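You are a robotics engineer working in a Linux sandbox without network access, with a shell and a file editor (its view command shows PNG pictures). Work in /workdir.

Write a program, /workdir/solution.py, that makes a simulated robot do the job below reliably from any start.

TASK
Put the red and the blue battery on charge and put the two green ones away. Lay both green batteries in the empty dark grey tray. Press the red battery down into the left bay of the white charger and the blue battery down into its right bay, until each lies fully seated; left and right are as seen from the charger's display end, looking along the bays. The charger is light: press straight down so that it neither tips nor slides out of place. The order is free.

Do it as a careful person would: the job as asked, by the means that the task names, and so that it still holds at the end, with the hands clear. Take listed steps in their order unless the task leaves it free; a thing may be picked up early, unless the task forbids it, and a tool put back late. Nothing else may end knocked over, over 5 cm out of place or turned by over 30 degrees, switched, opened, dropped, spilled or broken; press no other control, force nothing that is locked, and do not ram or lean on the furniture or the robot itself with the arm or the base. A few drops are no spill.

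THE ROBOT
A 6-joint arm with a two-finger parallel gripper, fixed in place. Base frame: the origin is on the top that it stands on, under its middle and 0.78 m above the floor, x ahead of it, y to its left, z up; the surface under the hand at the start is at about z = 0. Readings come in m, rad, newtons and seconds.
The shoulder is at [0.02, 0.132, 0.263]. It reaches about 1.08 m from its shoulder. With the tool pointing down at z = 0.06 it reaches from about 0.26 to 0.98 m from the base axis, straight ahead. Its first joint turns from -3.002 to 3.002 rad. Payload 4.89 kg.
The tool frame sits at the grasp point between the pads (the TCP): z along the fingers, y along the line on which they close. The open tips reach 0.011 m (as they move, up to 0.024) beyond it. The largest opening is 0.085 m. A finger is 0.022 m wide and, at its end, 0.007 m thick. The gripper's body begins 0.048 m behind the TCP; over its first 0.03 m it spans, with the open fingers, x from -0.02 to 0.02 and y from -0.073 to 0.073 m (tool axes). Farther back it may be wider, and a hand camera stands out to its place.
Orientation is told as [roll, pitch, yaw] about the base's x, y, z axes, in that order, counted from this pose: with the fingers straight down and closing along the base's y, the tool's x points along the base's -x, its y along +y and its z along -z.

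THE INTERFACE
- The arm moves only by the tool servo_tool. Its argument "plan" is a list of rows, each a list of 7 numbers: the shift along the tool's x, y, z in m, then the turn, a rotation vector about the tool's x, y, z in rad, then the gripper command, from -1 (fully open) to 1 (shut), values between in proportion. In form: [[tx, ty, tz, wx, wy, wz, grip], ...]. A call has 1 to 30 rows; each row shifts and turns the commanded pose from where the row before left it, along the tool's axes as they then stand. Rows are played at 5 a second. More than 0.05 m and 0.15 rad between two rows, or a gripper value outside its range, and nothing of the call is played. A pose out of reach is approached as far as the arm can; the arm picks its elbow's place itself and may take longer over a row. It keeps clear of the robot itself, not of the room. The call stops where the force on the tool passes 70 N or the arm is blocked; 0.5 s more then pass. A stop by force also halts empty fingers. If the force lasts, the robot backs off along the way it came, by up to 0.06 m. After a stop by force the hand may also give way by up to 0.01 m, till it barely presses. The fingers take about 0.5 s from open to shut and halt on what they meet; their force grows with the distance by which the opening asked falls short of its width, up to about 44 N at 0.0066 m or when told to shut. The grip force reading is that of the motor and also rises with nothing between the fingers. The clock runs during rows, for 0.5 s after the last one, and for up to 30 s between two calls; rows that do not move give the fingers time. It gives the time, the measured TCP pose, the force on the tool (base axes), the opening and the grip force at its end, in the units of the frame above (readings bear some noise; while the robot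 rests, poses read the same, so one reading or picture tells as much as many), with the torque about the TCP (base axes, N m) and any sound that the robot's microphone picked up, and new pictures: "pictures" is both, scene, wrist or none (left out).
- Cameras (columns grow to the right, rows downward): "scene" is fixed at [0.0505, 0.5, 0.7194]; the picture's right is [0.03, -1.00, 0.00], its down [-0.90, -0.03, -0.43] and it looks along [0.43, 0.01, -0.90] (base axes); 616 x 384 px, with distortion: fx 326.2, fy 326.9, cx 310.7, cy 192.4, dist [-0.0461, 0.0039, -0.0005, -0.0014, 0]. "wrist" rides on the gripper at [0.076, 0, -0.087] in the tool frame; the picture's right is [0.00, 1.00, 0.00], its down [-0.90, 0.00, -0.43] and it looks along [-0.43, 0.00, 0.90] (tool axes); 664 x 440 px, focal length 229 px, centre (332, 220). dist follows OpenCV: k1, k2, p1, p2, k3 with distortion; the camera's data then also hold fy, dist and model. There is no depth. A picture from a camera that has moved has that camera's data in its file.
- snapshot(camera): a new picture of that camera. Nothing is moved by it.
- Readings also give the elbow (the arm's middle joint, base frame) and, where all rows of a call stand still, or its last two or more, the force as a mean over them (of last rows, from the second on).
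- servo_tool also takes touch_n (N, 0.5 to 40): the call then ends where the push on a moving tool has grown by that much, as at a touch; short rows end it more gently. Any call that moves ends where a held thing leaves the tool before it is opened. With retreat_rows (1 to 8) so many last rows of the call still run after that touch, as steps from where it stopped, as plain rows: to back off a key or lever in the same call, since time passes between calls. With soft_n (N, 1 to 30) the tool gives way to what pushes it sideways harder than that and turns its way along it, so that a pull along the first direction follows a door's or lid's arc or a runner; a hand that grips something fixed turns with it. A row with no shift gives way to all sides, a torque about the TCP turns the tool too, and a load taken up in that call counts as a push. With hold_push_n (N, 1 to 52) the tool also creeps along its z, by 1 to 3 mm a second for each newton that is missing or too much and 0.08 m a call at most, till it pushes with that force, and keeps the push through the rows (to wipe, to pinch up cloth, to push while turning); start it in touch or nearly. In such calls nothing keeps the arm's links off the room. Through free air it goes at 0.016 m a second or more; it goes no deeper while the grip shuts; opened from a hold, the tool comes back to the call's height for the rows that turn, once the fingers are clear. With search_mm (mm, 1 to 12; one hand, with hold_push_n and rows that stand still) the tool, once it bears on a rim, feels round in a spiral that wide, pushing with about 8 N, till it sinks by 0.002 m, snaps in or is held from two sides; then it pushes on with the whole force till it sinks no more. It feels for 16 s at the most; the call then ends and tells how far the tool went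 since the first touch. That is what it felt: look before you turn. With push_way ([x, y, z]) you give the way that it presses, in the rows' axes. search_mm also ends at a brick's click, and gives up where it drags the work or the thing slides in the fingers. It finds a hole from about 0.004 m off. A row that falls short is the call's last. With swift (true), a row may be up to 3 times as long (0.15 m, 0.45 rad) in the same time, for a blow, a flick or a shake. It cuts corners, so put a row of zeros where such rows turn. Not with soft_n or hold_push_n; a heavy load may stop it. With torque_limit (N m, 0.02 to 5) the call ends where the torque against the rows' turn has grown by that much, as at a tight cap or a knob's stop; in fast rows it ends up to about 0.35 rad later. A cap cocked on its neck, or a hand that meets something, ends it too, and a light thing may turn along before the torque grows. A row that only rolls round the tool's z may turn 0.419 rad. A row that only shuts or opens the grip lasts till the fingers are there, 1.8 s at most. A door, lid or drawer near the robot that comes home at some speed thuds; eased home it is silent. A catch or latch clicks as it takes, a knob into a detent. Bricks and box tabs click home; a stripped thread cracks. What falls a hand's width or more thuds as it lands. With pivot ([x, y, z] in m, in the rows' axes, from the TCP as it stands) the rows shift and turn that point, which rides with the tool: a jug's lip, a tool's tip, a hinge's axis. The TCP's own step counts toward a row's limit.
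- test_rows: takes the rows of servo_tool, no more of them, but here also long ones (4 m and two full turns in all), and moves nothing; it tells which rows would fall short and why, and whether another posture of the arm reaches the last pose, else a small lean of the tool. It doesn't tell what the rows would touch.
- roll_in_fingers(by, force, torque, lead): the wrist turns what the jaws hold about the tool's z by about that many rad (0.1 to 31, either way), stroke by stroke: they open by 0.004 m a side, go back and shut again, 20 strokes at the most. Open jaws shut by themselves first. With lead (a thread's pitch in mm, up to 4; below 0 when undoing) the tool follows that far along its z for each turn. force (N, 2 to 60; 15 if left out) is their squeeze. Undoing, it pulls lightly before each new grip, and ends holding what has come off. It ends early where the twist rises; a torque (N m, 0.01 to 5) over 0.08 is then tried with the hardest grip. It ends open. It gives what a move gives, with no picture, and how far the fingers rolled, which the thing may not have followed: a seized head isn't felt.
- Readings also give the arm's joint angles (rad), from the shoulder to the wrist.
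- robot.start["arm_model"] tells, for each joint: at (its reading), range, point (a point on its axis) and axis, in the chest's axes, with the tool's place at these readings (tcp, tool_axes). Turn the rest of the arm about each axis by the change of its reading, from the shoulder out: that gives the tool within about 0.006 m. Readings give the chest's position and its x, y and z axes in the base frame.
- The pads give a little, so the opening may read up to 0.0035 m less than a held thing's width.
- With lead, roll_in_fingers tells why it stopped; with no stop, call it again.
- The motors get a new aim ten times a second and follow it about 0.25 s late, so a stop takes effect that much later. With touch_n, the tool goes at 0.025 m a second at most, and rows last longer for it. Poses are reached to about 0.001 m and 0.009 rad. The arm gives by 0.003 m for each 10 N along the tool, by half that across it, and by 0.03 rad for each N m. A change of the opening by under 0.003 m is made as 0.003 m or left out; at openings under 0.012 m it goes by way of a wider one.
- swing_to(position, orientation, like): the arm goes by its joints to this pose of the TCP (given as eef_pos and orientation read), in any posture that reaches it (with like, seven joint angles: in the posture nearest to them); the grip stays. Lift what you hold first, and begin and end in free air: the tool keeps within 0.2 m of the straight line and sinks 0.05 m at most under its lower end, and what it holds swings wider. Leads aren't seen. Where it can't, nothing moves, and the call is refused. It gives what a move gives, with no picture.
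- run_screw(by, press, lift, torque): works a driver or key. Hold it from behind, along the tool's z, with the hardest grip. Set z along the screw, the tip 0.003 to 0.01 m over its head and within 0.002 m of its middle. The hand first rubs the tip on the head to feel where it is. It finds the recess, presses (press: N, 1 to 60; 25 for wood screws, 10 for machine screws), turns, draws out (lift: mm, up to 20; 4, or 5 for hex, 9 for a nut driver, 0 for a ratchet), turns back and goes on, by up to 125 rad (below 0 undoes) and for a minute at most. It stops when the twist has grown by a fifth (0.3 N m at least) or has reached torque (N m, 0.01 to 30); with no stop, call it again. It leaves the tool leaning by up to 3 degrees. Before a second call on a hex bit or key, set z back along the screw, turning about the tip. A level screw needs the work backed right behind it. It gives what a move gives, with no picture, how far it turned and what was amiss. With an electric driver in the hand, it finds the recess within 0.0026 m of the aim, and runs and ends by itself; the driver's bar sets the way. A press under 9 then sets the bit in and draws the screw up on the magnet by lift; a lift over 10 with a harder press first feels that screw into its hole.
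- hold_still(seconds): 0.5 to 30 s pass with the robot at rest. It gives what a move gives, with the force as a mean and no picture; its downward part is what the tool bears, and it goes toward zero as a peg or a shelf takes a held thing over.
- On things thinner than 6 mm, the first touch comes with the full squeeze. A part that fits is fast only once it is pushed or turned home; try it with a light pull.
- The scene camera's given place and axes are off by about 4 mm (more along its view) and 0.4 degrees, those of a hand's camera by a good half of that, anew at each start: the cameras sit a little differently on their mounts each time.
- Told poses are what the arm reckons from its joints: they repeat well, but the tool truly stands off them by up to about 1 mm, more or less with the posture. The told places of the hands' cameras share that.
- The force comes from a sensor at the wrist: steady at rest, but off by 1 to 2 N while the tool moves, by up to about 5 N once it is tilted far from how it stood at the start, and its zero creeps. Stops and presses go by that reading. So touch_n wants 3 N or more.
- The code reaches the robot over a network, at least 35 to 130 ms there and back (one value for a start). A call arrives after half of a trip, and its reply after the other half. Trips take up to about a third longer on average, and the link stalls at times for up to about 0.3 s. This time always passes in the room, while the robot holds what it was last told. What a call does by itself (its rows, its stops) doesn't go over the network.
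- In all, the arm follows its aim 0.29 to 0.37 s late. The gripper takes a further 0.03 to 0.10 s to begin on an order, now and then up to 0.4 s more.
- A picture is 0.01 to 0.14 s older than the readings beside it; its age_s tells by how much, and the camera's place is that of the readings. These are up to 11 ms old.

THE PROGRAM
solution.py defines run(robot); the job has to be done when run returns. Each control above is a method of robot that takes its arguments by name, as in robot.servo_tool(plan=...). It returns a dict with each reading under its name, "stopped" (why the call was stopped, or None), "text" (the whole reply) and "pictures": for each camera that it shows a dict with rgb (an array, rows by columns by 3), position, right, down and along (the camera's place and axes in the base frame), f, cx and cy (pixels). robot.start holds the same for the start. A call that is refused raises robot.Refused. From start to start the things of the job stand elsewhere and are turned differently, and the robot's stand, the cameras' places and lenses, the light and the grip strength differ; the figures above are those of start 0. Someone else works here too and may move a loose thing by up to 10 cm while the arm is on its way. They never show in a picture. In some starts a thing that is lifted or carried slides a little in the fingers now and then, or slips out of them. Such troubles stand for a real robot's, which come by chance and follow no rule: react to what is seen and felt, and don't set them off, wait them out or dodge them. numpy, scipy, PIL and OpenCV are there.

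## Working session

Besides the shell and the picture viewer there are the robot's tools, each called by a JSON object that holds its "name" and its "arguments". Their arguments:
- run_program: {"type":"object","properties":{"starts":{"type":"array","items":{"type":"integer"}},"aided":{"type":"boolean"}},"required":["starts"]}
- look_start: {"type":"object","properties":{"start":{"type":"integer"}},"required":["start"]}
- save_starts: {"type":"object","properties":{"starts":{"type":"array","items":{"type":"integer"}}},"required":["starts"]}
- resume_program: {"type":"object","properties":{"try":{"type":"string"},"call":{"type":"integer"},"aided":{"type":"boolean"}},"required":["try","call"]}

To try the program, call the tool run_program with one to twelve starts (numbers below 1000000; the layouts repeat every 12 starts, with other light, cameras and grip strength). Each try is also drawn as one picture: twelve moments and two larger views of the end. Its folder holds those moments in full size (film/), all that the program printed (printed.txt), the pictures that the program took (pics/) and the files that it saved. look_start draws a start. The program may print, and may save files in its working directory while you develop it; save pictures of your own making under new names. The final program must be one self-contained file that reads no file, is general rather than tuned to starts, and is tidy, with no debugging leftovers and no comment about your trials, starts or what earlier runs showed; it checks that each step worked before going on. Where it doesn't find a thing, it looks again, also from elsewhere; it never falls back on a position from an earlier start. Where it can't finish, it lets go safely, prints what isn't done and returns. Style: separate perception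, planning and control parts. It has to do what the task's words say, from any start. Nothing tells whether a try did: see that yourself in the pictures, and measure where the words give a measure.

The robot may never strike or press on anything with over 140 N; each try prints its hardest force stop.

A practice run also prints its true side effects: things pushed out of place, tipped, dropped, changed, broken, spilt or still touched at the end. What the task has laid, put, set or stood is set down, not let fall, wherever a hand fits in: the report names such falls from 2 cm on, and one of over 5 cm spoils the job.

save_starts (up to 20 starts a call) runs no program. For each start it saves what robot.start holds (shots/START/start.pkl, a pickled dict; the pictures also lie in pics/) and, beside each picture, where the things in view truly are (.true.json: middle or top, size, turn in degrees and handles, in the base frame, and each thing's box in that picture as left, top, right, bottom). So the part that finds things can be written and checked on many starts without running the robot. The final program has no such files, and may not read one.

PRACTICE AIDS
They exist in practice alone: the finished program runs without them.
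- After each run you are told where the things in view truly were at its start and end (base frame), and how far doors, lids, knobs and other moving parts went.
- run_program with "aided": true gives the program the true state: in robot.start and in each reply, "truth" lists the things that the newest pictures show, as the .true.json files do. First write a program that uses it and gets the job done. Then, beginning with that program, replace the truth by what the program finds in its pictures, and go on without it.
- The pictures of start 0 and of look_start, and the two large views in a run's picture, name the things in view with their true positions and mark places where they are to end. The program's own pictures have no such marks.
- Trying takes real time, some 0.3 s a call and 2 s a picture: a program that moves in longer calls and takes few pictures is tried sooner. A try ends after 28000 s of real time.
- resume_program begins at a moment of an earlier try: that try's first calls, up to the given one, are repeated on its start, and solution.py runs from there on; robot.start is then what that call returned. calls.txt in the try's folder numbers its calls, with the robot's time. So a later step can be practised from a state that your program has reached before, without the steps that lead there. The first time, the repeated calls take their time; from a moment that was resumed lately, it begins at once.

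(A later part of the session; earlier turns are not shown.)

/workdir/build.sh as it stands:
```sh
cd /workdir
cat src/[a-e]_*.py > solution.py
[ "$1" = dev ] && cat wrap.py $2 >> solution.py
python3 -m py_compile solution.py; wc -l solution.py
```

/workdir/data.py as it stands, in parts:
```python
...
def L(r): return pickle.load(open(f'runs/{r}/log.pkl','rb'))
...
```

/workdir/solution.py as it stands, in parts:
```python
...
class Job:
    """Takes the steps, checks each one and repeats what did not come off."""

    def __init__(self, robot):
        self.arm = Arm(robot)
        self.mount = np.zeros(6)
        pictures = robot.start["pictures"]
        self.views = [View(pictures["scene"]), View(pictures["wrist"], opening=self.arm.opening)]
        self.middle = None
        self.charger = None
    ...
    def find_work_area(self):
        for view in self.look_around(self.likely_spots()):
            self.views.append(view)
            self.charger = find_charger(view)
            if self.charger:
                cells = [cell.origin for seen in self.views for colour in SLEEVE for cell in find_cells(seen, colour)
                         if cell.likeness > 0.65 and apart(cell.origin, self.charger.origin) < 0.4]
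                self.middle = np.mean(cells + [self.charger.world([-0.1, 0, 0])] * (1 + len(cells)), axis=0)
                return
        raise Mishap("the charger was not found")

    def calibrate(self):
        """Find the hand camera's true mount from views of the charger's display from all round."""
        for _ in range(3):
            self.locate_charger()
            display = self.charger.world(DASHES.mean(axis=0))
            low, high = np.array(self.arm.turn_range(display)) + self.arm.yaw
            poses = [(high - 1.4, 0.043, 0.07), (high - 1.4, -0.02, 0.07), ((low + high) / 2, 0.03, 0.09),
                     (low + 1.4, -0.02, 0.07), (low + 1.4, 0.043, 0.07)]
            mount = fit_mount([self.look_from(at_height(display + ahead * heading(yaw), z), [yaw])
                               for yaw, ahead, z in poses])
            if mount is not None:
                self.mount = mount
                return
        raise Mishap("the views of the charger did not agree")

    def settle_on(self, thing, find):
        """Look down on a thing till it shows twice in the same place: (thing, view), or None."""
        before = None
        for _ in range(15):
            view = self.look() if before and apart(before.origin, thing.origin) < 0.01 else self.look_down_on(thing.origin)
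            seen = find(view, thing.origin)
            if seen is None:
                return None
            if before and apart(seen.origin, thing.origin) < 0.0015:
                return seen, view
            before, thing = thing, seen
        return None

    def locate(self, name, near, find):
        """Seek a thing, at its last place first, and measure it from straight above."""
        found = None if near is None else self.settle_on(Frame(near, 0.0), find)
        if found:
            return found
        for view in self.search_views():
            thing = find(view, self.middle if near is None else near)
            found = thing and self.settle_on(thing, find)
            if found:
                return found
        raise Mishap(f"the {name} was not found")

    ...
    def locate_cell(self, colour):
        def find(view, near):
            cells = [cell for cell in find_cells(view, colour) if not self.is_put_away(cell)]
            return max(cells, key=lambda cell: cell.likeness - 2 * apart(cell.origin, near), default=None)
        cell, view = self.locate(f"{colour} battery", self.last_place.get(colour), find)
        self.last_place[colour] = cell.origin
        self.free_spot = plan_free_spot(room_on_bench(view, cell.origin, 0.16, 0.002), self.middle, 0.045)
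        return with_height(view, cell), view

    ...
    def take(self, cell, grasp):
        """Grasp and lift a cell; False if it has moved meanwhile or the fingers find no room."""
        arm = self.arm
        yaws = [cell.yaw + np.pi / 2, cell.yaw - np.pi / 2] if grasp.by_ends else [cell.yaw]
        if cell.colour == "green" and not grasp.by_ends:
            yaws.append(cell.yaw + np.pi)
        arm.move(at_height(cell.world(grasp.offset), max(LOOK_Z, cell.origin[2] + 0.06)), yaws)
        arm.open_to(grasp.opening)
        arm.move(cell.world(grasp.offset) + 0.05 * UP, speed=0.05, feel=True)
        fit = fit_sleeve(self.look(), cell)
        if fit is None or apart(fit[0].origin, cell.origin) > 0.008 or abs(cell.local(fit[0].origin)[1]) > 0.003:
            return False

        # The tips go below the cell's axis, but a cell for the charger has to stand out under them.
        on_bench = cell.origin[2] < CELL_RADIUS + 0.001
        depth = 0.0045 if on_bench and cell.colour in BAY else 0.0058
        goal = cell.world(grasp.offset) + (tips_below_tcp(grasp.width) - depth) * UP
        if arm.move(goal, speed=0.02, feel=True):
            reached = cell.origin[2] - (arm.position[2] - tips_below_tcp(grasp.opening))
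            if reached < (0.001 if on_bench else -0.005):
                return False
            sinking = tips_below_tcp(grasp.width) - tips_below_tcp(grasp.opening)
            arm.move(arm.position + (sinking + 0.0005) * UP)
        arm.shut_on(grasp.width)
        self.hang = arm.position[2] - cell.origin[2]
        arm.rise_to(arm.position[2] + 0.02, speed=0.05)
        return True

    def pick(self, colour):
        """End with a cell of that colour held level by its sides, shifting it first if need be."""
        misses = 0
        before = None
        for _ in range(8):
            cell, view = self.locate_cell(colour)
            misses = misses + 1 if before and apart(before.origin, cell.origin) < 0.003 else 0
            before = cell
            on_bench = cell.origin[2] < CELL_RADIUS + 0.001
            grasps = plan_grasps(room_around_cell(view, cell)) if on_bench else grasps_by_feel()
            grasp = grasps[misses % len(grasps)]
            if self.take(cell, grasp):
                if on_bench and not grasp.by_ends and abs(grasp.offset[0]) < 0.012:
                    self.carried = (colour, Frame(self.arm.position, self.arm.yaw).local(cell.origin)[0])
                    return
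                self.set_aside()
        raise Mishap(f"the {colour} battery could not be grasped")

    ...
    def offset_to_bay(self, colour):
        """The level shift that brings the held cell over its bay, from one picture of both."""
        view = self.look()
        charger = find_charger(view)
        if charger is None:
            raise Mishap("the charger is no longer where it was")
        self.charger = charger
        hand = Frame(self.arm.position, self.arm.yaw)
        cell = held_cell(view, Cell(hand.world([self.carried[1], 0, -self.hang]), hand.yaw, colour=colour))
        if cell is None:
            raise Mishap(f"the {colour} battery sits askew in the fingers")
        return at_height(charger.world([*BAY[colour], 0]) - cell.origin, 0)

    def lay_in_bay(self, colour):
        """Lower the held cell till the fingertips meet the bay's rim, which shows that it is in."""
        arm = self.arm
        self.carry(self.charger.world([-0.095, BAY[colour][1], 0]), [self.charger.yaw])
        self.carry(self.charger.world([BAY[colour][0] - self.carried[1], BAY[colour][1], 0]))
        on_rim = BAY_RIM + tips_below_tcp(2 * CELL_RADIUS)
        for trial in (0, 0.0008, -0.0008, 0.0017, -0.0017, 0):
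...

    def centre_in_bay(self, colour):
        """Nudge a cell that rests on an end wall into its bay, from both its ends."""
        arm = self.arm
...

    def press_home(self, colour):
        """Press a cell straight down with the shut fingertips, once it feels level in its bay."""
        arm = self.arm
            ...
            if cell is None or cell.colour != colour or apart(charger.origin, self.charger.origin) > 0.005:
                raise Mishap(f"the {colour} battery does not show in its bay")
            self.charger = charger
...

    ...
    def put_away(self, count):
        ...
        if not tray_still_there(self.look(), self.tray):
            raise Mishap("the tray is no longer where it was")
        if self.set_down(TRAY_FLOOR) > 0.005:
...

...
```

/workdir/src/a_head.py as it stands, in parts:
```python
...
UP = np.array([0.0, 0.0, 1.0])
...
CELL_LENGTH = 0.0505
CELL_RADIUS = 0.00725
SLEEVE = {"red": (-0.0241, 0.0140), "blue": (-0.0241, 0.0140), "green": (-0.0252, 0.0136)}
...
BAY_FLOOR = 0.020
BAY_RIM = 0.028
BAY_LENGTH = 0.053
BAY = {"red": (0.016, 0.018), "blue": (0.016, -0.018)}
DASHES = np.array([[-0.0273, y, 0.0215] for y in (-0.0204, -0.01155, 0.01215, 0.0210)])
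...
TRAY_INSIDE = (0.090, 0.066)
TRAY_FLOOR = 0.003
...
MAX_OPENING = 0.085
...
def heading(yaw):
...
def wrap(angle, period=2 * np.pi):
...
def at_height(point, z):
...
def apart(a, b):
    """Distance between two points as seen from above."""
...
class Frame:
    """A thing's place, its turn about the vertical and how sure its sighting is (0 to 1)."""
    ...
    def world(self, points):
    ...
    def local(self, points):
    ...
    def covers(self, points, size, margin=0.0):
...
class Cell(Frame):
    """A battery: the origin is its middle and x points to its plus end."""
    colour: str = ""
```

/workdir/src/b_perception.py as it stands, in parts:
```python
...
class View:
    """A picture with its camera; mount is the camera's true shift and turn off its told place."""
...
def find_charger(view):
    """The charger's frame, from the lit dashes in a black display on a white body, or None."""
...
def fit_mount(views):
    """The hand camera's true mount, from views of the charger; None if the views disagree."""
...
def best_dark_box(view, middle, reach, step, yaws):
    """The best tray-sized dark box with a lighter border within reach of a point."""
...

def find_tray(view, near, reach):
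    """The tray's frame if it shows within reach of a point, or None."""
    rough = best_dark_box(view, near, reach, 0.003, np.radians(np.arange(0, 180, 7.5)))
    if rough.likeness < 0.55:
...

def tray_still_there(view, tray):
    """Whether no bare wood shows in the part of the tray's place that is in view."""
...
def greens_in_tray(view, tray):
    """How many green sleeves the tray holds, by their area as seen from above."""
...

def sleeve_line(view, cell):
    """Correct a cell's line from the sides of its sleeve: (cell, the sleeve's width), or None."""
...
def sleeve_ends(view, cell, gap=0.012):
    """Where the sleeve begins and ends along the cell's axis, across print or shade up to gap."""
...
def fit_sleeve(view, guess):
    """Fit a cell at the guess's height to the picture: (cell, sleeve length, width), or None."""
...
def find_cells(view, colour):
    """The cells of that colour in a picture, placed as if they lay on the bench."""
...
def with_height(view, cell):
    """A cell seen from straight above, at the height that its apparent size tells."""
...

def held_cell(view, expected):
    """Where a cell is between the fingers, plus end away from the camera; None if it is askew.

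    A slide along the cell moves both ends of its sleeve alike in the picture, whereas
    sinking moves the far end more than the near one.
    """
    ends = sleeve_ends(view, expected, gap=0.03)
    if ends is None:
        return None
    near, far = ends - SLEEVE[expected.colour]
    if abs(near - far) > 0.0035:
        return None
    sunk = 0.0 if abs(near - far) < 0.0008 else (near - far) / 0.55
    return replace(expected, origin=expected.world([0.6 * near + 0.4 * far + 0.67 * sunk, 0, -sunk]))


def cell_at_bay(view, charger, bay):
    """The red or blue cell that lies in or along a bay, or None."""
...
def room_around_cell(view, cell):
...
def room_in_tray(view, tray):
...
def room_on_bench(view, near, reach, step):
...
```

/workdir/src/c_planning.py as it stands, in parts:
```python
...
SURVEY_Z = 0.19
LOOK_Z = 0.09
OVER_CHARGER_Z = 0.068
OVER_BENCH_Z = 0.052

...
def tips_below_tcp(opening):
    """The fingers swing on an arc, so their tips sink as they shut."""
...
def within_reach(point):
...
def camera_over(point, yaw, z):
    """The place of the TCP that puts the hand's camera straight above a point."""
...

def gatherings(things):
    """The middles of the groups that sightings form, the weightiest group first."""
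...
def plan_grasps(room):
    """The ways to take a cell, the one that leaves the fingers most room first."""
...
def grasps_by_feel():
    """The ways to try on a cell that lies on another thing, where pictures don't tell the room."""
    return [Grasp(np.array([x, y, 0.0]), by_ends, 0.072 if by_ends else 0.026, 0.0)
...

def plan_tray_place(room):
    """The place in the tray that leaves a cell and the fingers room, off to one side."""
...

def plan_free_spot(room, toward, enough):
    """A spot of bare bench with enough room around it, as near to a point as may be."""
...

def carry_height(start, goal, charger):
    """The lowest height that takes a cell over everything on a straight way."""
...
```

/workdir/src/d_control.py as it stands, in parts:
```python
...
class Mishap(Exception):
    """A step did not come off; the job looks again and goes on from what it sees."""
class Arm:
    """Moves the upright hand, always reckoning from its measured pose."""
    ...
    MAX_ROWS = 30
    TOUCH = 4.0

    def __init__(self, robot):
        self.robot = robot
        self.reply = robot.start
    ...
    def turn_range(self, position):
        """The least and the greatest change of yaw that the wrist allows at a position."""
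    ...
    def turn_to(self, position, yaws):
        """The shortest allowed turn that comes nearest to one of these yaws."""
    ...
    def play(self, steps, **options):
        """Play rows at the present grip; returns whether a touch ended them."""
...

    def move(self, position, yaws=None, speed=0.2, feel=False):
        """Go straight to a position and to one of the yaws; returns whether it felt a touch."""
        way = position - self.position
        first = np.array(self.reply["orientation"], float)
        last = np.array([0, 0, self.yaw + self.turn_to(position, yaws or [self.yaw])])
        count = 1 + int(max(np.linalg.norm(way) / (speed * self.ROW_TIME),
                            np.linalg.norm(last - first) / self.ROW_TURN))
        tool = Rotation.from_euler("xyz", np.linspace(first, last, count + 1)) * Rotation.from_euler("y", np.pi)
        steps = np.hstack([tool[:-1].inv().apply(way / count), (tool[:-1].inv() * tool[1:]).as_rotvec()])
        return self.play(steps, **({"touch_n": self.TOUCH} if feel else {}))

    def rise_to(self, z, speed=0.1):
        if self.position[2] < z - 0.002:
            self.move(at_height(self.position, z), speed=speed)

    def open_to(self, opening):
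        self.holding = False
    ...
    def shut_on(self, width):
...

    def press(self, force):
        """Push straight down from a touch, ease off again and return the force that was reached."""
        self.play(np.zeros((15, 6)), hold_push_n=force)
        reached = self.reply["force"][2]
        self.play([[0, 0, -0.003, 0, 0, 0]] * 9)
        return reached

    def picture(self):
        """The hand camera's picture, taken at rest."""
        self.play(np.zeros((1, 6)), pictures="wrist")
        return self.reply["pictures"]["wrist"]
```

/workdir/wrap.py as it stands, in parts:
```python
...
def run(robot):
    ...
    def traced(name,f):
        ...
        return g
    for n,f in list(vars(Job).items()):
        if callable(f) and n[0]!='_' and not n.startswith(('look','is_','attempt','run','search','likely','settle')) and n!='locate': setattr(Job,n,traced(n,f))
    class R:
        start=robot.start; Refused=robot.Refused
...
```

```bash
cd /workdir && python3 - <<'EOF'
s=open('src/d_control.py').read()
a=s.index('    def move(self'); b=s.index('    def rise_to')
s=s[:a]+'''    def move(self, position, yaws=None, speed=0.2, feel=False):
        """Go straight to a position and to one of the yaws; returns whether it felt a touch."""
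        way = position - self.position
        roll, pitch, yaw = self.reply["orientation"]
        turn = np.array([-roll, -pitch, self.turn_to(position, yaws or [yaw])])
        turn[np.abs(turn) < self.WRIST_PLAY] = 0
        count = 1 + int(max(np.linalg.norm(way) / (speed * self.ROW_TIME), np.linalg.norm(turn) / self.ROW_TURN))
        angles = np.linspace([-turn[0], -turn[1], yaw], [0, 0, yaw + turn[2]], count + 1)
        tool = Rotation.from_euler("xyz", angles) * Rotation.from_euler("y", np.pi)
        steps = np.hstack([tool[:-1].inv().apply(way / count), (tool[:-1].inv() * tool[1:]).as_rotvec()])
        return self.play(steps, **({"touch_n": self.TOUCH} if feel else {}))

    def lower_to(self, z, speed):
        return self.move(at_height(self.position, z), speed=speed, feel=True)

'''+s[b:]
a=s.index('    def press(self'); b=s.index('    def picture')
s=s[:a]+'''    def press(self, force):
        """Push straight down from a touch and ease off again; returns the height it pushed to."""
        start = self.position
        pushed = np.zeros(3)
        for _ in range(14):
            felt = np.array(self.reply["force"])
            if felt[2] >= force:
                break
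            straighten = 0.6 * (start - self.position + self.GIVE * felt / 2)
            step = at_height(straighten, -min(0.003, self.GIVE * (force + 2 - felt[2])))
            self.move(self.position + step, speed=0.01)
            pushed += step
        reached, height = self.reply["force"][2], self.position[2]
        self.move(self.position - pushed, speed=0.012)
        if reached < force:
            raise Mishap("the press met no firm seat")
        return height

'''+s[b:]
s=s.replace('''    TOUCH = 4.0
''','''    TOUCH = 4.0
    WRIST_PLAY = 0.012  # smaller errors of angle are left alone, or the wrist hunts
    GIVE = 0.00045  # metres of command for each newton
''')
open('src/d_control.py','w').write(s)

s=open('src/b_perception.py').read()
a=s.index('def held_cell'); b=s.index('def cell_at_bay')
s=s[:a]+'''def held_cell(view, expected):
    """Where a cell is between the fingers, plus end away from the camera; None if it is askew.

    A slide along the cell moves both ends of its sleeve alike. If they differ it has sunk
    or tipped, and the end under the camera is then the truer one.
    """
    ends = sleeve_ends(view, expected, gap=0.03)
    if ends is None:
        return None
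    near, far = ends - SLEEVE[expected.colour]
    if abs(near - far) > 0.0025 or abs(near) > 0.006:
        return None
    slide = (near + far) / 2 if abs(near - far) < 0.0008 else near
    return replace(expected, origin=expected.world([slide, 0, 0]))


'''+s[b:]
open('src/b_perception.py','w').write(s)
s=open('src/c_planning.py').read()
s=s.replace("OVER_BENCH_Z = 0.052","OVER_BENCH_Z = 0.056")
open('src/c_planning.py','w').write(s)
s=open('src/a_head.py').read()
s=s.replace('''    colour: str = ""
''','''    colour: str = ""

    @property
    def on_bench(self):
        return self.origin[2] < CELL_RADIUS + 0.001
''').replace("BAY_LENGTH = 0.053\n","")
open('src/a_head.py','w').write(s)
EOF
cat > src/e_job.py <<'EOF'
# --------------------------------------------------------------------------------------
# Looking: takes the hand's camera to where perception can find things
# --------------------------------------------------------------------------------------

class Scout:
    """Finds the things of the job and keeps what was last seen of the charger and the tray."""

    def __init__(self, arm, pictures):
        self.arm = arm
        self.home = arm.position
        self.mount = np.zeros(6)
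        self.first_views = [View(pictures["scene"]), View(pictures["wrist"], opening=arm.opening)]
        self.middle = None
        self.charger = None
        self.tray = None
        self.last_place = {}

    def look(self):
        picture = self.arm.picture()
        return View(picture, self.mount, self.arm.opening)

    def look_from(self, position, yaw):
        self.arm.rise_to(min(position[2], LOOK_Z))
        self.arm.open_to(MAX_OPENING)
        self.arm.move(within_reach(position), [yaw])
        return self.look()

    def look_down_on(self, point):
        low, high = self.arm.turn_range(camera_over(point, self.arm.yaw, LOOK_Z))
        yaw = self.arm.yaw + np.clip(0, low + 0.1, high - 0.1)
        return self.look_from(camera_over(point, yaw, LOOK_Z), yaw)

    def look_around(self, positions):
        """Wide views to all sides from each of these positions."""
        for position in positions:
            yaws = self.arm.yaw + np.mean(self.arm.turn_range(position)) + np.array([-2.1, 0, 2.1])
            for yaw in yaws[np.argsort(np.abs(yaws - self.arm.yaw))]:
                yield self.look_from(position, yaw)

    def first_sightings(self):
        things = [find_charger(view) for view in self.first_views]
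        things += [cell for view in self.first_views for colour in SLEEVE for cell in find_cells(view, colour)]
        return [thing for thing in things if thing and thing.likeness > 0.65]

    def lookouts(self):
        """Positions to seek the charger from: over things of the job, at home, over bare bench."""
        visited = []
        for _ in range(7):
            rooms = [room_on_bench(view, view.position, 0.7, 0.01) for view in self.first_views]
            bare = [spot for room in rooms for spot in room.points[room.distance > 0.1][::9]]
            bare.sort(key=lambda spot: apart(spot, self.arm.position))
            positions = [at_height(spot, SURVEY_Z) for spot in gatherings(self.first_sightings())]
            positions += [self.home] + [at_height(spot, SURVEY_Z) for spot in bare]
            for position in map(within_reach, positions):
                if all(apart(position, other) > 0.2 for other in visited):
                    visited.append(position)
                    yield position
                    break

    def find_work_area(self):
        for view in self.look_around(self.lookouts()):
            self.first_views.append(view)
            self.charger = find_charger(view)
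            if self.charger:
                before_display = self.charger.world([-0.1, 0, 0])
                nearby = [thing.origin for thing in self.first_sightings()
                          if apart(thing.origin, before_display) < 0.35]
                self.middle = np.mean(nearby + [before_display] * (1 + len(nearby)), axis=0)
                return
        raise Mishap("the charger was not found")

    def calibrate(self):
        """Find the hand camera's true mount from views of the charger's display from all round."""
        for _ in range(3):
            self.locate_charger()
            display = self.charger.world(DASHES.mean(axis=0))
            centred = self.arm.yaw + np.mean(self.arm.turn_range(display))
            mount = fit_mount([self.look_from(*pose) for pose in calibration_poses(display, centred)])
            if mount is not None:
                self.mount = mount
                return
        raise Mishap("the views of the charger did not agree")

    def settle_on(self, place, find):
        """Look down on a thing till it shows twice in the same place: (thing, view), or None."""
        moved = np.inf
        for count in range(15):
            view = self.look() if moved < 0.01 else self.look_down_on(place)
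            thing = find(view, place)
            if thing is None:
                return None
            moved, place = apart(thing.origin, place), thing.origin
            if count and moved < 0.001:
                return thing, view
        return None

    def locate(self, name, last_place, find):
        """Seek a thing at its last place, then all over the work area; measure it from above."""
        found = last_place is not None and self.settle_on(last_place, find)
        if found:
            return found
        area = Frame(at_height(self.middle, SURVEY_Z), self.charger.yaw)
        positions = area.world([[0, 0, 0], [-0.14, 0, 0], [0, 0.14, 0], [0, -0.14, 0]])
        for view in self.look_around(map(within_reach, positions)):
            thing = find(view, self.middle if last_place is None else last_place)
            found = thing and self.settle_on(thing.origin, find)
            if found:
                return found
        raise Mishap(f"the {name} was not found")

    def locate_charger(self):
        self.charger, view = self.locate("charger", self.charger.origin, lambda view, _: find_charger(view))
        return view

    def locate_tray(self):
        self.tray, view = self.locate("tray", self.tray.origin if self.tray else None, find_tray)
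        return view

    def locate_cell(self, colour):
        """A cell of that colour that is still to be dealt with, and the view from above it."""
        def find(view, near):
            cells = [cell for cell in find_cells(view, colour) if colour in BAY or not lies_in(cell, self.tray)]
            return max(cells, key=lambda cell: cell.likeness - 2 * apart(cell.origin, near), default=None)

        cell, view = self.locate(f"{colour} battery", self.last_place.get(colour), find)
        self.last_place[colour] = cell.origin
        return with_height(view, cell), view


# --------------------------------------------------------------------------------------
# The job
# --------------------------------------------------------------------------------------

SEATING_FORCE = 26.0
BEDDING_FORCE = 9.0
ROUNDS = 10


class Job:
    """Takes the steps, checks each one and repeats what did not come off."""

    def __init__(self, robot):
        self.arm = Arm(robot)
        self.scout = Scout(self.arm, robot.start["pictures"])
        self.carried = None  # the cell that was last grasped, in the hand's frame
        self.finished = set()  # the colours that were felt to be in place

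    @property
    def hand(self):
        return Frame(self.arm.position, self.arm.yaw)

    def take(self, cell, grasp):
        """Grasp and lift a cell; False if it has moved meanwhile or the fingers find no room."""
        arm = self.arm
        middle = cell.world(grasp.offset)
        arm.rise_to(LOOK_Z)
        arm.move(at_height(middle, LOOK_Z), grasp_yaws(cell, grasp))
        arm.open_to(grasp.opening)
        arm.move(middle + 0.05 * UP, speed=0.025, feel=True)
        fit = fit_sleeve(self.scout.look(), cell)
        if fit is None or np.any(np.abs(cell.local(fit[0].origin)) > (0.0035 if cell.on_bench else 0.008)):
            return False
        if arm.move(middle + grasp_height(cell, grasp) * UP, speed=0.02, feel=True):
            under_axis = cell.origin[2] - (arm.position[2] - tips_below_tcp(grasp.opening))
            if under_axis < (0.002 if cell.on_bench else -0.005):
                return False
            sinking = tips_below_tcp(grasp.width) - tips_below_tcp(grasp.opening)
            arm.move(arm.position + (sinking + 0.0005) * UP)
        arm.shut_on(grasp.width)
        self.carried = replace(cell, origin=self.hand.local(cell.origin) * [1, 0, 1])
        arm.rise_to(arm.position[2] + 0.02, speed=0.05)
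        return True

    def pick(self, colour):
        """End with a cell of that colour held level by its sides, shifting it first if need be."""
        misses, before = 0, None
        for _ in range(8):
            cell, view = self.scout.locate_cell(colour)
            misses = misses + 1 if before and apart(before.origin, cell.origin) < 0.003 else 0
            before = cell
            grasps = plan_grasps(room_around_cell(view, cell)) if cell.on_bench else grasps_by_feel()
            grasp = grasps[misses % len(grasps)]
            if self.take(cell, grasp):
                if cell.on_bench and not grasp.by_ends and abs(grasp.offset[0]) < 0.012:
                    return
                self.set_aside()
        raise Mishap(f"the {colour} battery could not be grasped")

    def carry(self, place, yaws=None):
        z = max(carry_height(self.arm.position, place, self.scout.charger), self.arm.position[2])
        self.arm.rise_to(z, speed=0.05)
        self.arm.move(at_height(place, z), yaws, speed=0.1)

    def set_down(self, floor):
        """Lower the held cell till it touches; returns the TCP's height for a cell on that floor."""
        resting = floor + CELL_RADIUS - self.carried.origin[2]
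        self.arm.lower_to(resting - 0.012, speed=0.012)
        return resting

    def let_go(self):
        self.arm.open_to(self.arm.opening + 0.006)
        self.arm.rise_to(OVER_CHARGER_Z, speed=0.06)

    def set_aside(self):
        """Lay the held cell on bare bench, where it can be grasped anew."""
        middle = self.scout.middle
        self.carry(camera_over(middle, self.arm.yaw, 0))
        self.carry(plan_free_spot(room_on_bench(self.scout.look(), middle, 0.12, 0.002)))
        self.set_down(0.0)
        self.let_go()
        self.scout.last_place[self.carried.colour] = self.arm.position

    def take_out(self, cell):
        """Remove a cell that lies wrongly in the charger or the tray."""
        if any(self.take(cell, grasp) for grasp in grasps_by_feel()):
            self.set_aside()

    def feel_top(self, place, yaws, floor):
        """Touch a cell with the shut fingertips; returns how far it stands above that floor."""
        flat = floor + 2 * CELL_RADIUS + tips_below_tcp(0.0)
        self.arm.rise_to(LOOK_Z)
        self.arm.move(at_height(place, LOOK_Z), yaws)
        self.arm.open_to(0.0)
        if not self.arm.move(at_height(place, flat + 0.012), speed=0.025, feel=True):
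            self.arm.move(at_height(place, flat - 0.005), speed=0.008, feel=True)
        return self.arm.position[2] - flat

    def way_to_bay(self, colour):
        """The level shift that brings the held cell over its bay, from one picture of both."""
        view = self.scout.look()
        charger = find_charger(view)
        if charger is None or apart(charger.origin, self.scout.charger.origin) > 0.008:
            raise Mishap("the charger is no longer where it was")
        self.scout.charger = charger
        cell = held_cell(view, Cell(self.hand.world(self.carried.origin), self.hand.yaw, colour=colour))
        if cell is None:
            raise Mishap(f"the {colour} battery sits askew in the fingers")
        return at_height(charger.world([*BAY[colour], 0]) - cell.origin, 0)

    def lay_in_bay(self, colour):
        """Lower the held cell till the fingertips meet the bay's rim, which shows that it is in."""
        arm, charger = self.arm, self.scout.charger
        along, aside = BAY[colour]
        self.carry(charger.world([-0.095, aside, 0]), [charger.yaw])
        self.carry(charger.world([along - self.carried.origin[0], aside, 0]))
        tips_on_rim = BAY_RIM + tips_below_tcp(2 * CELL_RADIUS)
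        for bias in (0, 0.0009, -0.0009, 0):
            arm.rise_to(OVER_CHARGER_Z, speed=0.04)
            for height in (0.011, 0.0075, 0.0045):
                goal = arm.position + self.way_to_bay(colour) + bias * heading(charger.yaw)
                if arm.move(at_height(goal, tips_on_rim + height), [self.scout.charger.yaw], 0.008, feel=True):
                    break
            else:
                arm.lower_to(tips_on_rim - 0.005, speed=0.005)
            if arm.position[2] < tips_on_rim + 0.0008:
                break
        self.let_go()

    def centre_in_bay(self, colour):
        """Nudge a cell that rests on an end wall into its bay, from both its ends."""
        arm, charger = self.arm, self.scout.charger
        place = charger.world([*BAY[colour], BAY_RIM + 0.002 + tips_below_tcp(CELL_LENGTH)])
        arm.rise_to(LOOK_Z)
        arm.open_to(MAX_OPENING)
        arm.move(at_height(place, LOOK_Z), [charger.yaw + np.pi / 2, charger.yaw - np.pi / 2])
        if not any(arm.move(goal, speed=0.02, feel=True) for goal in (place + 0.01 * UP, place)):
            for spare in (0.02, 0.01, 0.004, 0):
                arm.open_to(CELL_LENGTH + spare)
        self.let_go()

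    def press_home(self, colour):
        """Press a cell straight down with the shut fingertips, once it feels level in its bay."""
        for _ in range(3):
            view = self.scout.locate_charger()
            charger = self.scout.charger
            cell = cell_at_bay(view, charger, colour)
            if cell is None or cell.colour != colour:
                raise Mishap(f"the {colour} battery does not show in its bay")
            proud = self.feel_top(charger.world([*BAY[colour], 0]), [charger.yaw, charger.yaw + np.pi], BAY_FLOOR)
            if abs(proud) < 0.0015:
                touched = self.arm.position[2]
                if abs(self.arm.press(SEATING_FORCE) - touched) < 0.002:
                    self.finished.add(colour)
                    return
            elif proud > 0:
                self.centre_in_bay(colour)
        self.take_out(cell)

    def charge(self, colour):
        """Bring that cell into its bay and press it home; True if nothing was left to do."""
        view = self.scout.locate_charger()
        cell = cell_at_bay(view, self.scout.charger, colour)
        if cell and cell.colour == colour and colour in self.finished:
            return True
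        self.finished.discard(colour)
        if cell and cell.colour != colour:
            self.take_out(cell)
            return False
        if cell is None:
            self.pick(colour)
            self.lay_in_bay(colour)
        self.press_home(colour)
        return False

    def lay_in_tray(self, place):
        yaw = self.arm.yaw + self.arm.turn_to(place.origin, [place.yaw, place.yaw + np.pi])
        self.carry(place.origin - self.carried.origin[0] * heading(yaw), [yaw])
        if not tray_still_there(self.scout.look(), self.scout.tray):
            raise Mishap("the tray is no longer where it was")
        resting = self.set_down(TRAY_FLOOR)
        if self.arm.position[2] > resting + 0.012 or self.arm.press(BEDDING_FORCE) > resting + 0.0075:
            raise Mishap("the green battery did not come down to the tray's floor")
        self.let_go()
        del self.scout.last_place["green"]

    def bed_in_tray(self, view):
        """Feel that both green cells lie flat on the tray's floor, and settle them there."""
        cells = [cell for cell in find_cells(view, "green") if lies_in(cell, self.scout.tray)]
        for cell in cells:
            proud = self.feel_top(cell.origin, [cell.yaw, cell.yaw + np.pi], TRAY_FLOOR)
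            if proud > 0.003:
                return self.take_out(replace(cell, origin=cell.origin + (TRAY_FLOOR + proud) * UP))
            if proud < -0.003:
                raise Mishap("no green battery was felt where one showed")
            self.arm.press(BEDDING_FORCE)
        self.finished.add("green")

    def put_away(self):
        """Bring both green cells into the tray; True if nothing was left to do."""
        for _ in range(3):
            view = self.scout.locate_tray()
            if greens_in_tray(view, self.scout.tray) >= 2:
                if "green" in self.finished:
                    return True
                self.bed_in_tray(view)
                break
            self.finished.discard("green")
            place = plan_tray_place(room_in_tray(view, self.scout.tray))
            self.pick("green")
            self.lay_in_tray(place)
        return False

    def prepare(self):
        self.scout.find_work_area()
        self.scout.calibrate()
        return True

    def attempt(self, step, *arguments):
        """Take a step; after a mishap, put down what is held and get the hand clear."""
        self.carried = None
        try:
            return step(*arguments)
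        except Mishap as mishap:
            print(f"Setback: {mishap}.")
        for put_down in (self.set_aside, lambda: self.set_down(0.0), None):
            try:
                if self.arm.holding and put_down:
                    put_down()
                self.let_go()
                break
            except Mishap as mishap:
                print(f"Setback: {mishap}.")
        if self.carried:
            self.scout.last_place[self.carried.colour] = self.arm.position
        return False

    def run(self):
        if self.attempt(self.prepare) or self.attempt(self.prepare):
            steps = [(self.charge, "red"), (self.charge, "blue"), (self.put_away,)]
            for _ in range(ROUNDS):
                if all([self.attempt(*step) for step in steps]):
                    break
        self.attempt(self.arm.rise_to, CLEAR_Z)
        goals = {"red": "the red battery pressed into the left bay",
                 "blue": "the blue battery pressed into the right bay",
                 "green": "both green batteries laid in the tray"}
        for colour, goal in goals.items():
            print(f"{'Done' if colour in self.finished else 'NOT done'}: {goal}.")


def run(robot):
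    Job(robot).run()
EOF
python3 - <<'EOF'
s=open('/workdir/src/c_planning.py').read()
s=s.replace("LOOK_Z = 0.09\n","CLEAR_Z = 0.15\nLOOK_Z = 0.09\n")
s=s.replace('''def gatherings(''','''def calibration_poses(point, yaw):
    """Positions and yaws that show a point from opposite sides, both steeply and aslant."""
    return [(at_height(point + ahead * heading(yaw + turn), z), yaw + turn) for turn, ahead, z in
            ((1.6, 0.043, 0.07), (1.6, -0.02, 0.07), (0, 0.03, 0.09), (-1.6, -0.02, 0.07), (-1.6, 0.043, 0.07))]


def gatherings(''')
s=s.replace('''def plan_tray_place(''','''def grasp_yaws(cell, grasp):
    """The hand's yaws for a grasp; a cell for the charger is taken with its plus end ahead."""
    if grasp.by_ends:
        return [cell.yaw + np.pi / 2, cell.yaw - np.pi / 2]
    return [cell.yaw] if cell.colour in BAY else [cell.yaw, cell.yaw + np.pi]


def grasp_height(cell, grasp):
    """The TCP's height over the cell's axis; a cell for the charger must stand out under the tips."""
    return tips_below_tcp(grasp.width) - (0.0045 if cell.on_bench and cell.colour in BAY else 0.0055)


def plan_tray_place(''')
a=s.index('def plan_free_spot'); b=s.index('def carry_height')
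s=s[:a]+'''def plan_free_spot(room):
    """A spot with room for a cell and the fingers, as near to the room's middle as may be."""
    merit = np.minimum(room.distance, 0.045) - 0.1 * np.linalg.norm(room.points - room.frame.origin, axis=-1)
    return room.points[np.unravel_index(merit.argmax(), merit.shape)]


'''+s[b:]
open('/workdir/src/c_planning.py','w').write(s)
s=open('/workdir/src/b_perception.py').read()
s=s.replace('''def find_tray(view, near, reach):
    """The tray's frame if it shows within reach of a point, or None."""
    rough = best_dark_box(view, near, reach,''','''def find_tray(view, near):
    """The tray's frame if it shows around a point, or None."""
    rough = best_dark_box(view, near, 0.25,''')
s=s.replace('''def sleeve_line(''','''def lies_in(cell, tray):
    ends = cell.world([[-CELL_LENGTH / 2, 0, 0], [CELL_LENGTH / 2, 0, 0]])
    return tray.covers(ends, TRAY_INSIDE, 0.003).all()


def sleeve_line(''')
open('/workdir/src/b_perception.py','w').write(s)
s=open('/workdir/wrap.py').read()
s=s.replace('''    for n,f in list(vars(Job).items()):
        if callable(f) and n[0]!='_' and not n.startswith(('look','is_','attempt','run','search','likely','settle')) and n!='locate': setattr(Job,n,traced(n,f))
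''','''    for C in (Job,Scout):
      for n,f in list(vars(C).items()):
        if callable(f) and n[0]!='_' and not n.startswith(('look','first','attempt','run','settle')) and n!='locate': setattr(C,n,traced(n,f))
    Arm.press=traced('press',Arm.press)
    fm=fit_mount
    def fm2(v):
        m=fm(v); print('MOUNT',m,file=out); robot.start['mount']=m; return m
    globals()['fit_mount']=fm2
''')
open('/workdir/wrap.py','w').write(s)
EOF
cat > rep.py <<'EOF'
import sys,re
from dev import *
for d in sorted(glob.glob(f'runs/{sys.argv[1]}_start*'),key=lambda d:int(d.split('start')[1])):
    r=d[5:]; log=L(r); tr=open(d+'/trace.txt').read()
    touches=[l['eef_pos'][2] for t,l in log if t.endswith('lay_in_bay') and l['stopped']]
    pf=[np.round(l['force'],0).astype(int).tolist() for (t,l),(t2,l2) in zip(log,log[1:]) if t.endswith('home/press') and l['force'][2]>=26]
    print(r,'t',log[-1][1]['time_s'],'bay',touches,'top',re.findall(r'< feel_top (\S+)',tr),'take',''.join(x[0] for x in re.findall(r'< take (\S+)',tr)),'aside',tr.count('> set_aside'),'centre',tr.count('> centre'),pf)
    L.cache_clear()
EOF
sh build.sh dev
```

```text
1165 solution.py
```

{"name": "run_program", "arguments": {"starts": [1,3,4,6], "aided": true}}

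```text
start 1: the program ran to its end; ended at 317 s after 215 calls; force stops 0; side effects: none; picture: runs/014_start1/film.png
truly, at the start (base frame, m): rechargeable battery middle [0.542, 0.574, 0.007], turned -138.0 degrees; battery tray top [0.732, 0.47, 0.003], turned -135.0 degrees; rechargeable battery middle [0.473, 0.514, 0.007], turned 76.0 degrees; aa battery middle [0.64, 0.425, 0.007], turned -71.0 degrees; left charger bay top [0.731, 0.327, 0.02], turned -135.0 degrees; aa battery middle [0.545, 0.337, 0.007], turned -25.0 degrees; right charger bay top [0.706, 0.301, 0.02], turned -135.0 degrees; tape rewind key middle [0.42, 0.181, 0.053], slid to -0.0 (shut 0.0, open 0.003); tape play key middle [0.399, 0.16, 0.053], slid to -0.0 (shut 0.0, open 0.003); cassette lid middle [0.449, 0.088, 0.052], turned to 0.0 degrees (shut 0.0, open 95.0); tape stop key middle [0.378, 0.139, 0.053], slid to -0.0 (shut 0.0, open 0.003); tape forward key middle [0.356, 0.117, 0.053], slid to -0.0 (shut 0.0, open 0.003); cassette recorder middle [0.46, 0.078, 0.025], turned -135.0 degrees; demo cassette middle [0.491, 0.272, 0.005], turned -122.0 degrees; drums cassette middle [0.585, 0.243, 0.005], turned -144.0 degrees; choir cassette middle [0.596, 0.136, 0.005], turned -114.0 degrees
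truly, at the end (base frame, m): rechargeable battery middle [0.746, 0.482, 0.01], turned -135.0 degrees; battery tray top [0.732, 0.47, 0.003], turned -135.0 degrees; rechargeable battery middle [0.716, 0.451, 0.01], turned 45.0 degrees; aa battery middle [0.731, 0.326, 0.027], turned 135.0 degrees; left charger bay top [0.732, 0.327, 0.02], turned -135.0 degrees; aa battery middle [0.705, 0.301, 0.027], turned 135.0 degrees; right charger bay top [0.707, 0.302, 0.02], turned -135.0 degrees; battery tray middle [0.732, 0.47, 0.007], turned -135.0 degrees; studio mains switch middle [0.909, 0.378, 0.03], turned to 14.0 degrees (shut -14.0, open 14.0); battery charger middle [0.708, 0.326, 0.014], turned -135.0 degrees; charger lead middle [0.917, 0.387, 0.003]; drums cassette middle [0.585, 0.243, 0.005], turned -144.0 degrees; demo cassette middle [0.491, 0.272, 0.005], turned -122.0 degrees; choir cassette middle [0.596, 0.136, 0.005], turned -114.0 degrees; red memory stick middle [0.66, 0.048, 0.004], turned -127.0 degrees; tape rewind key middle [0.42, 0.181, 0.053], slid to -0.0 (shut 0.0, open 0.003)
truly, parts that move: tape rewind key slides from 0 (shut) to 3 (open) mm: -0 at the start, -0 to -0 on the way, -0 at the end; tape play key slides from 0 (shut) to 3 (open) mm: -0 at the start, -0 to -0 on the way, -0 at the end; cassette lid turns from 0 (shut) to 95 (open) degrees: 0 at the start, 0 to 0 on the way, 0 at the end; tape stop key slides from 0 (shut) to 3 (open) mm: -0 at the start, -0 to -0 on the way, -0 at the end; tape forward key slides from 0 (shut) to 3 (open) mm: -0 at the start, -0 to -0 on the way, -0 at the end; studio mains switch turns from -14 (shut) to 14 (open) degrees: 14 at the start, 14 to 14 on the way, 14 at the end; top pedestal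 drawer slides from 0 (shut) to 455 (open) mm: 0 at the start, 0 to 0 on the way, 0 at the end
Done: the red battery pressed into the left bay.
Done: the blue battery pressed into the right bay.
Done: both green batteries laid in the tray.

start 3: the program ran to its end; ended at 400 s after 283 calls; force stops 0; side effects: none; picture: runs/014_start3/film.png
truly, at the start (base frame, m): rechargeable battery middle [0.65, 0.603, 0.007], turned -156.0 degrees; battery tray top [0.767, 0.506, 0.003], turned -135.0 degrees; rechargeable battery middle [0.503, 0.54, 0.007], turned -7.0 degrees; aa battery middle [0.646, 0.456, 0.007], turned 13.0 degrees; left charger bay top [0.766, 0.362, 0.02], turned -135.0 degrees; aa battery middle [0.601, 0.381, 0.007], turned -12.0 degrees; right charger bay top [0.741, 0.337, 0.02], turned -135.0 degrees; cassette lid middle [0.484, 0.124, 0.052], turned to 0.0 degrees (shut 0.0, open 95.0); tape play key middle [0.434, 0.195, 0.053], slid to -0.0 (shut 0.0, open 0.003); tape stop key middle [0.413, 0.174, 0.053], slid to -0.0 (shut 0.0, open 0.003); tape rewind key middle [0.455, 0.216, 0.053], slid to -0.0 (shut 0.0, open 0.003); tape forward key middle [0.392, 0.153, 0.053], slid to -0.0 (shut 0.0, open 0.003); cassette recorder middle [0.495, 0.113, 0.025], turned -135.0 degrees; test key middle [0.312, 0.028, 0.043], slid to -0.0 (shut 0.0, open 0.002); choir cassette middle [0.631, 0.172, 0.005], turned -114.0 degrees; cable tester middle [0.33, 0.016, 0.02], turned -122.0 degrees
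truly, at the end (base frame, m): rechargeable battery middle [0.782, 0.52, 0.01], turned -135.0 degrees; battery tray top [0.768, 0.506, 0.003], turned -135.0 degrees; rechargeable battery middle [0.756, 0.49, 0.01], turned 45.0 degrees; aa battery middle [0.767, 0.364, 0.027], turned 135.0 degrees; left charger bay top [0.767, 0.362, 0.02], turned -135.0 degrees; aa battery middle [0.74, 0.336, 0.027], turned 135.0 degrees; right charger bay top [0.741, 0.337, 0.02], turned -135.0 degrees; battery tray middle [0.768, 0.506, 0.007], turned -135.0 degrees; battery charger middle [0.743, 0.361, 0.014], turned -135.0 degrees; studio mains switch middle [0.944, 0.413, 0.03], turned to 14.0 degrees (shut -14.0, open 14.0); charger lead middle [0.952, 0.422, 0.003]; drums cassette middle [0.62, 0.278, 0.005], turned -144.0 degrees; demo cassette middle [0.527, 0.308, 0.005], turned -122.0 degrees; choir cassette middle [0.631, 0.172, 0.005], turned -114.0 degrees; tape rewind key middle [0.455, 0.216, 0.053], slid to -0.0 (shut 0.0, open 0.003)
truly, parts that move: cassette lid turns from 0 (shut) to 95 (open) degrees: 0 at the start, 0 to 0 on the way, 0 at the end; tape play key slides from 0 (shut) to 3 (open) mm: -0 at the start, -0 to -0 on the way, -0 at the end; tape stop key slides from 0 (shut) to 3 (open) mm: -0 at the start, -0 to -0 on the way, -0 at the end; tape rewind key slides from 0 (shut) to 3 (open) mm: -0 at the start, -0 to -0 on the way, -0 at the end; tape forward key slides from 0 (shut) to 3 (open) mm: -0 at the start, -0 to -0 on the way, -0 at the end; test key slides from 0 (shut) to 2 (open) mm: -0 at the start, -0 to -0 on the way, -0 at the end; studio mains switch turns from -14 (shut) to 14 (open) degrees: 14 at the start, 14 to 14 on the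 way, 14 at the end
Setback: the battery slipped out of the fingers.
Done: the red battery pressed into the left bay.
Done: the blue battery pressed into the right bay.
Done: both green batteries laid in the tray.

start 4: the program ran to its end; ended at 330 s after 214 calls; force stops 0; side effects: none; picture: runs/014_start4/film.png
truly, at the start (base frame, m): rechargeable battery middle [0.498, 0.56, 0.007], turned -156.0 degrees; battery tray top [0.732, 0.47, 0.003], turned -135.0 degrees; rechargeable battery middle [0.45, 0.508, 0.007], turned -99.0 degrees; aa battery middle [0.599, 0.408, 0.007], turned -4.0 degrees; left charger bay top [0.731, 0.327, 0.02], turned -135.0 degrees; aa battery middle [0.535, 0.329, 0.007], turned -43.0 degrees; right charger bay top [0.706, 0.301, 0.02], turned -135.0 degrees; tape rewind key middle [0.42, 0.181, 0.053], slid to -0.0 (shut 0.0, open 0.003); demo cassette middle [0.491, 0.272, 0.005], turned -122.0 degrees; tape play key middle [0.399, 0.16, 0.053], slid to -0.0 (shut 0.0, open 0.003); tape stop key middle [0.378, 0.139, 0.053], slid to -0.0 (shut 0.0, open 0.003); drums cassette middle [0.585, 0.243, 0.005], turned -144.0 degrees; tape forward key middle [0.356, 0.117, 0.053], slid to -0.0 (shut 0.0, open 0.003); cassette lid middle [0.449, 0.088, 0.052], turned to 0.0 degrees (shut 0.0, open 95.0); battery charger middle [0.707, 0.325, 0.014], turned -135.0 degrees
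truly, at the end (base frame, m): rechargeable battery middle [0.75, 0.487, 0.01], turned -135.0 degrees; battery tray top [0.732, 0.471, 0.003], turned -135.0 degrees; rechargeable battery middle [0.715, 0.452, 0.01], turned -135.0 degrees; aa battery middle [0.732, 0.328, 0.027], turned 135.0 degrees; left charger bay top [0.732, 0.327, 0.02], turned -135.0 degrees; aa battery middle [0.706, 0.302, 0.027], turned 135.0 degrees; right charger bay top [0.706, 0.302, 0.02], turned -135.0 degrees; battery tray middle [0.732, 0.471, 0.007], turned -135.0 degrees; studio mains switch middle [0.909, 0.378, 0.03], turned to 14.0 degrees (shut -14.0, open 14.0); battery charger middle [0.708, 0.326, 0.014], turned -135.0 degrees; charger lead middle [0.917, 0.387, 0.003]; drums cassette middle [0.585, 0.243, 0.005], turned -144.0 degrees; demo cassette middle [0.491, 0.272, 0.005], turned -122.0 degrees; choir cassette middle [0.596, 0.137, 0.005], turned -114.0 degrees; red memory stick middle [0.66, 0.048, 0.004], turned -127.0 degrees; tape rewind key middle [0.42, 0.181, 0.053], slid to -0.0 (shut 0.0, open 0.003)
truly, parts that move: tape rewind key slides from 0 (shut) to 3 (open) mm: -0 at the start, -0 to -0 on the way, -0 at the end; tape play key slides from 0 (shut) to 3 (open) mm: -0 at the start, -0 to -0 on the way, -0 at the end; tape stop key slides from 0 (shut) to 3 (open) mm: -0 at the start, -0 to -0 on the way, -0 at the end; tape forward key slides from 0 (shut) to 3 (open) mm: -0 at the start, -0 to -0 on the way, -0 at the end; cassette lid turns from 0 (shut) to 95 (open) degrees: 0 at the start, 0 to 0 on the way, 0 at the end; studio mains switch turns from -14 (shut) to 14 (open) degrees: 14 at the start, 14 to 14 on the way, 14 at the end; top pedestal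 drawer slides from 0 (shut) to 455 (open) mm: 0 at the start, 0 to 0 on the way, 0 at the end
Done: the red battery pressed into the left bay.
Done: the blue battery pressed into the right bay.
Done: both green batteries laid in the tray.

start 6: the program ran to its end; ended at 319 s after 211 calls; force stops 0; side effects: none; picture: runs/014_start6/film.png
truly, at the start (base frame, m): rechargeable battery middle [0.505, 0.582, 0.007], turned -122.0 degrees; battery tray top [0.696, 0.435, 0.003], turned -135.0 degrees; rechargeable battery middle [0.472, 0.467, 0.007], turned 17.0 degrees; aa battery middle [0.573, 0.403, 0.007], turned -135.0 degrees; left charger bay top [0.696, 0.291, 0.02], turned -135.0 degrees; aa battery middle [0.491, 0.32, 0.007], turned -42.0 degrees; right charger bay top [0.67, 0.266, 0.02], turned -135.0 degrees; copy key middle [0.349, -0.146, 0.036], slid to -0.0 (shut 0.0, open 0.002); back-up dock middle [0.382, -0.148, 0.017], turned -146.0 degrees; cassette lid middle [0.414, 0.053, 0.052], turned to 0.0 degrees (shut 0.0, open 95.0); test key middle [0.241, -0.043, 0.043], slid to -0.0 (shut 0.0, open 0.002); cassette recorder middle [0.424, 0.043, 0.025], turned -135.0 degrees; cable tester middle [0.26, -0.054, 0.02], turned -122.0 degrees; tape forward key middle [0.321, 0.082, 0.053], slid to -0.0 (shut 0.0, open 0.003); tape stop key middle [0.342, 0.103, 0.053], slid to -0.0 (shut 0.0, open 0.003); recorder lead middle [0.526, -0.116, 0.008]
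truly, at the end (base frame, m): rechargeable battery middle [0.71, 0.447, 0.01], turned -135.0 degrees; battery tray top [0.696, 0.435, 0.003], turned -135.0 degrees; rechargeable battery middle [0.682, 0.418, 0.01], turned 45.0 degrees; aa battery middle [0.695, 0.291, 0.027], turned 135.0 degrees; left charger bay top [0.696, 0.292, 0.02], turned -135.0 degrees; aa battery middle [0.671, 0.268, 0.027], turned 135.0 degrees; right charger bay top [0.671, 0.266, 0.02], turned -135.0 degrees; battery tray middle [0.696, 0.435, 0.007], turned -135.0 degrees; studio mains switch middle [0.874, 0.343, 0.03], turned to 14.0 degrees (shut -14.0, open 14.0); battery charger middle [0.672, 0.29, 0.014], turned -135.0 degrees; charger lead middle [0.882, 0.352, 0.003]; drums cassette middle [0.549, 0.207, 0.005], turned -144.0 degrees; demo cassette middle [0.456, 0.237, 0.005], turned -122.0 degrees; choir cassette middle [0.561, 0.101, 0.005], turned -114.0 degrees; red memory stick middle [0.625, 0.013, 0.004], turned -127.0 degrees; tape rewind key middle [0.385, 0.146, 0.053], slid to -0.0 (shut 0.0, open 0.003)
truly, parts that move: copy key slides from 0 (shut) to 2 (open) mm: -0 at the start, -0 to -0 on the way, -0 at the end; cassette lid turns from 0 (shut) to 95 (open) degrees: 0 at the start, 0 to 0 on the way, 0 at the end; test key slides from 0 (shut) to 2 (open) mm: -0 at the start, -0 to -0 on the way, -0 at the end; tape forward key slides from 0 (shut) to 3 (open) mm: -0 at the start, -0 to -0 on the way, -0 at the end; tape stop key slides from 0 (shut) to 3 (open) mm: -0 at the start, -0 to -0 on the way, -0 at the end; tape rewind key slides from 0 (shut) to 3 (open) mm: -0 at the start, -0 to -0 on the way, -0 at the end; tape play key slides from 0 (shut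) to 3 (open) mm: -0 at the start, -0 to -0 on the way, -0 at the end; studio mains switch turns from -14 (shut) to 14 (open) degrees: 14 at the start, 14 to 14 on the way, 14 at the end
Done: the red battery pressed into the left bay.
Done: the blue battery pressed into the right bay.
Done: both green batteries laid in the tray.
```

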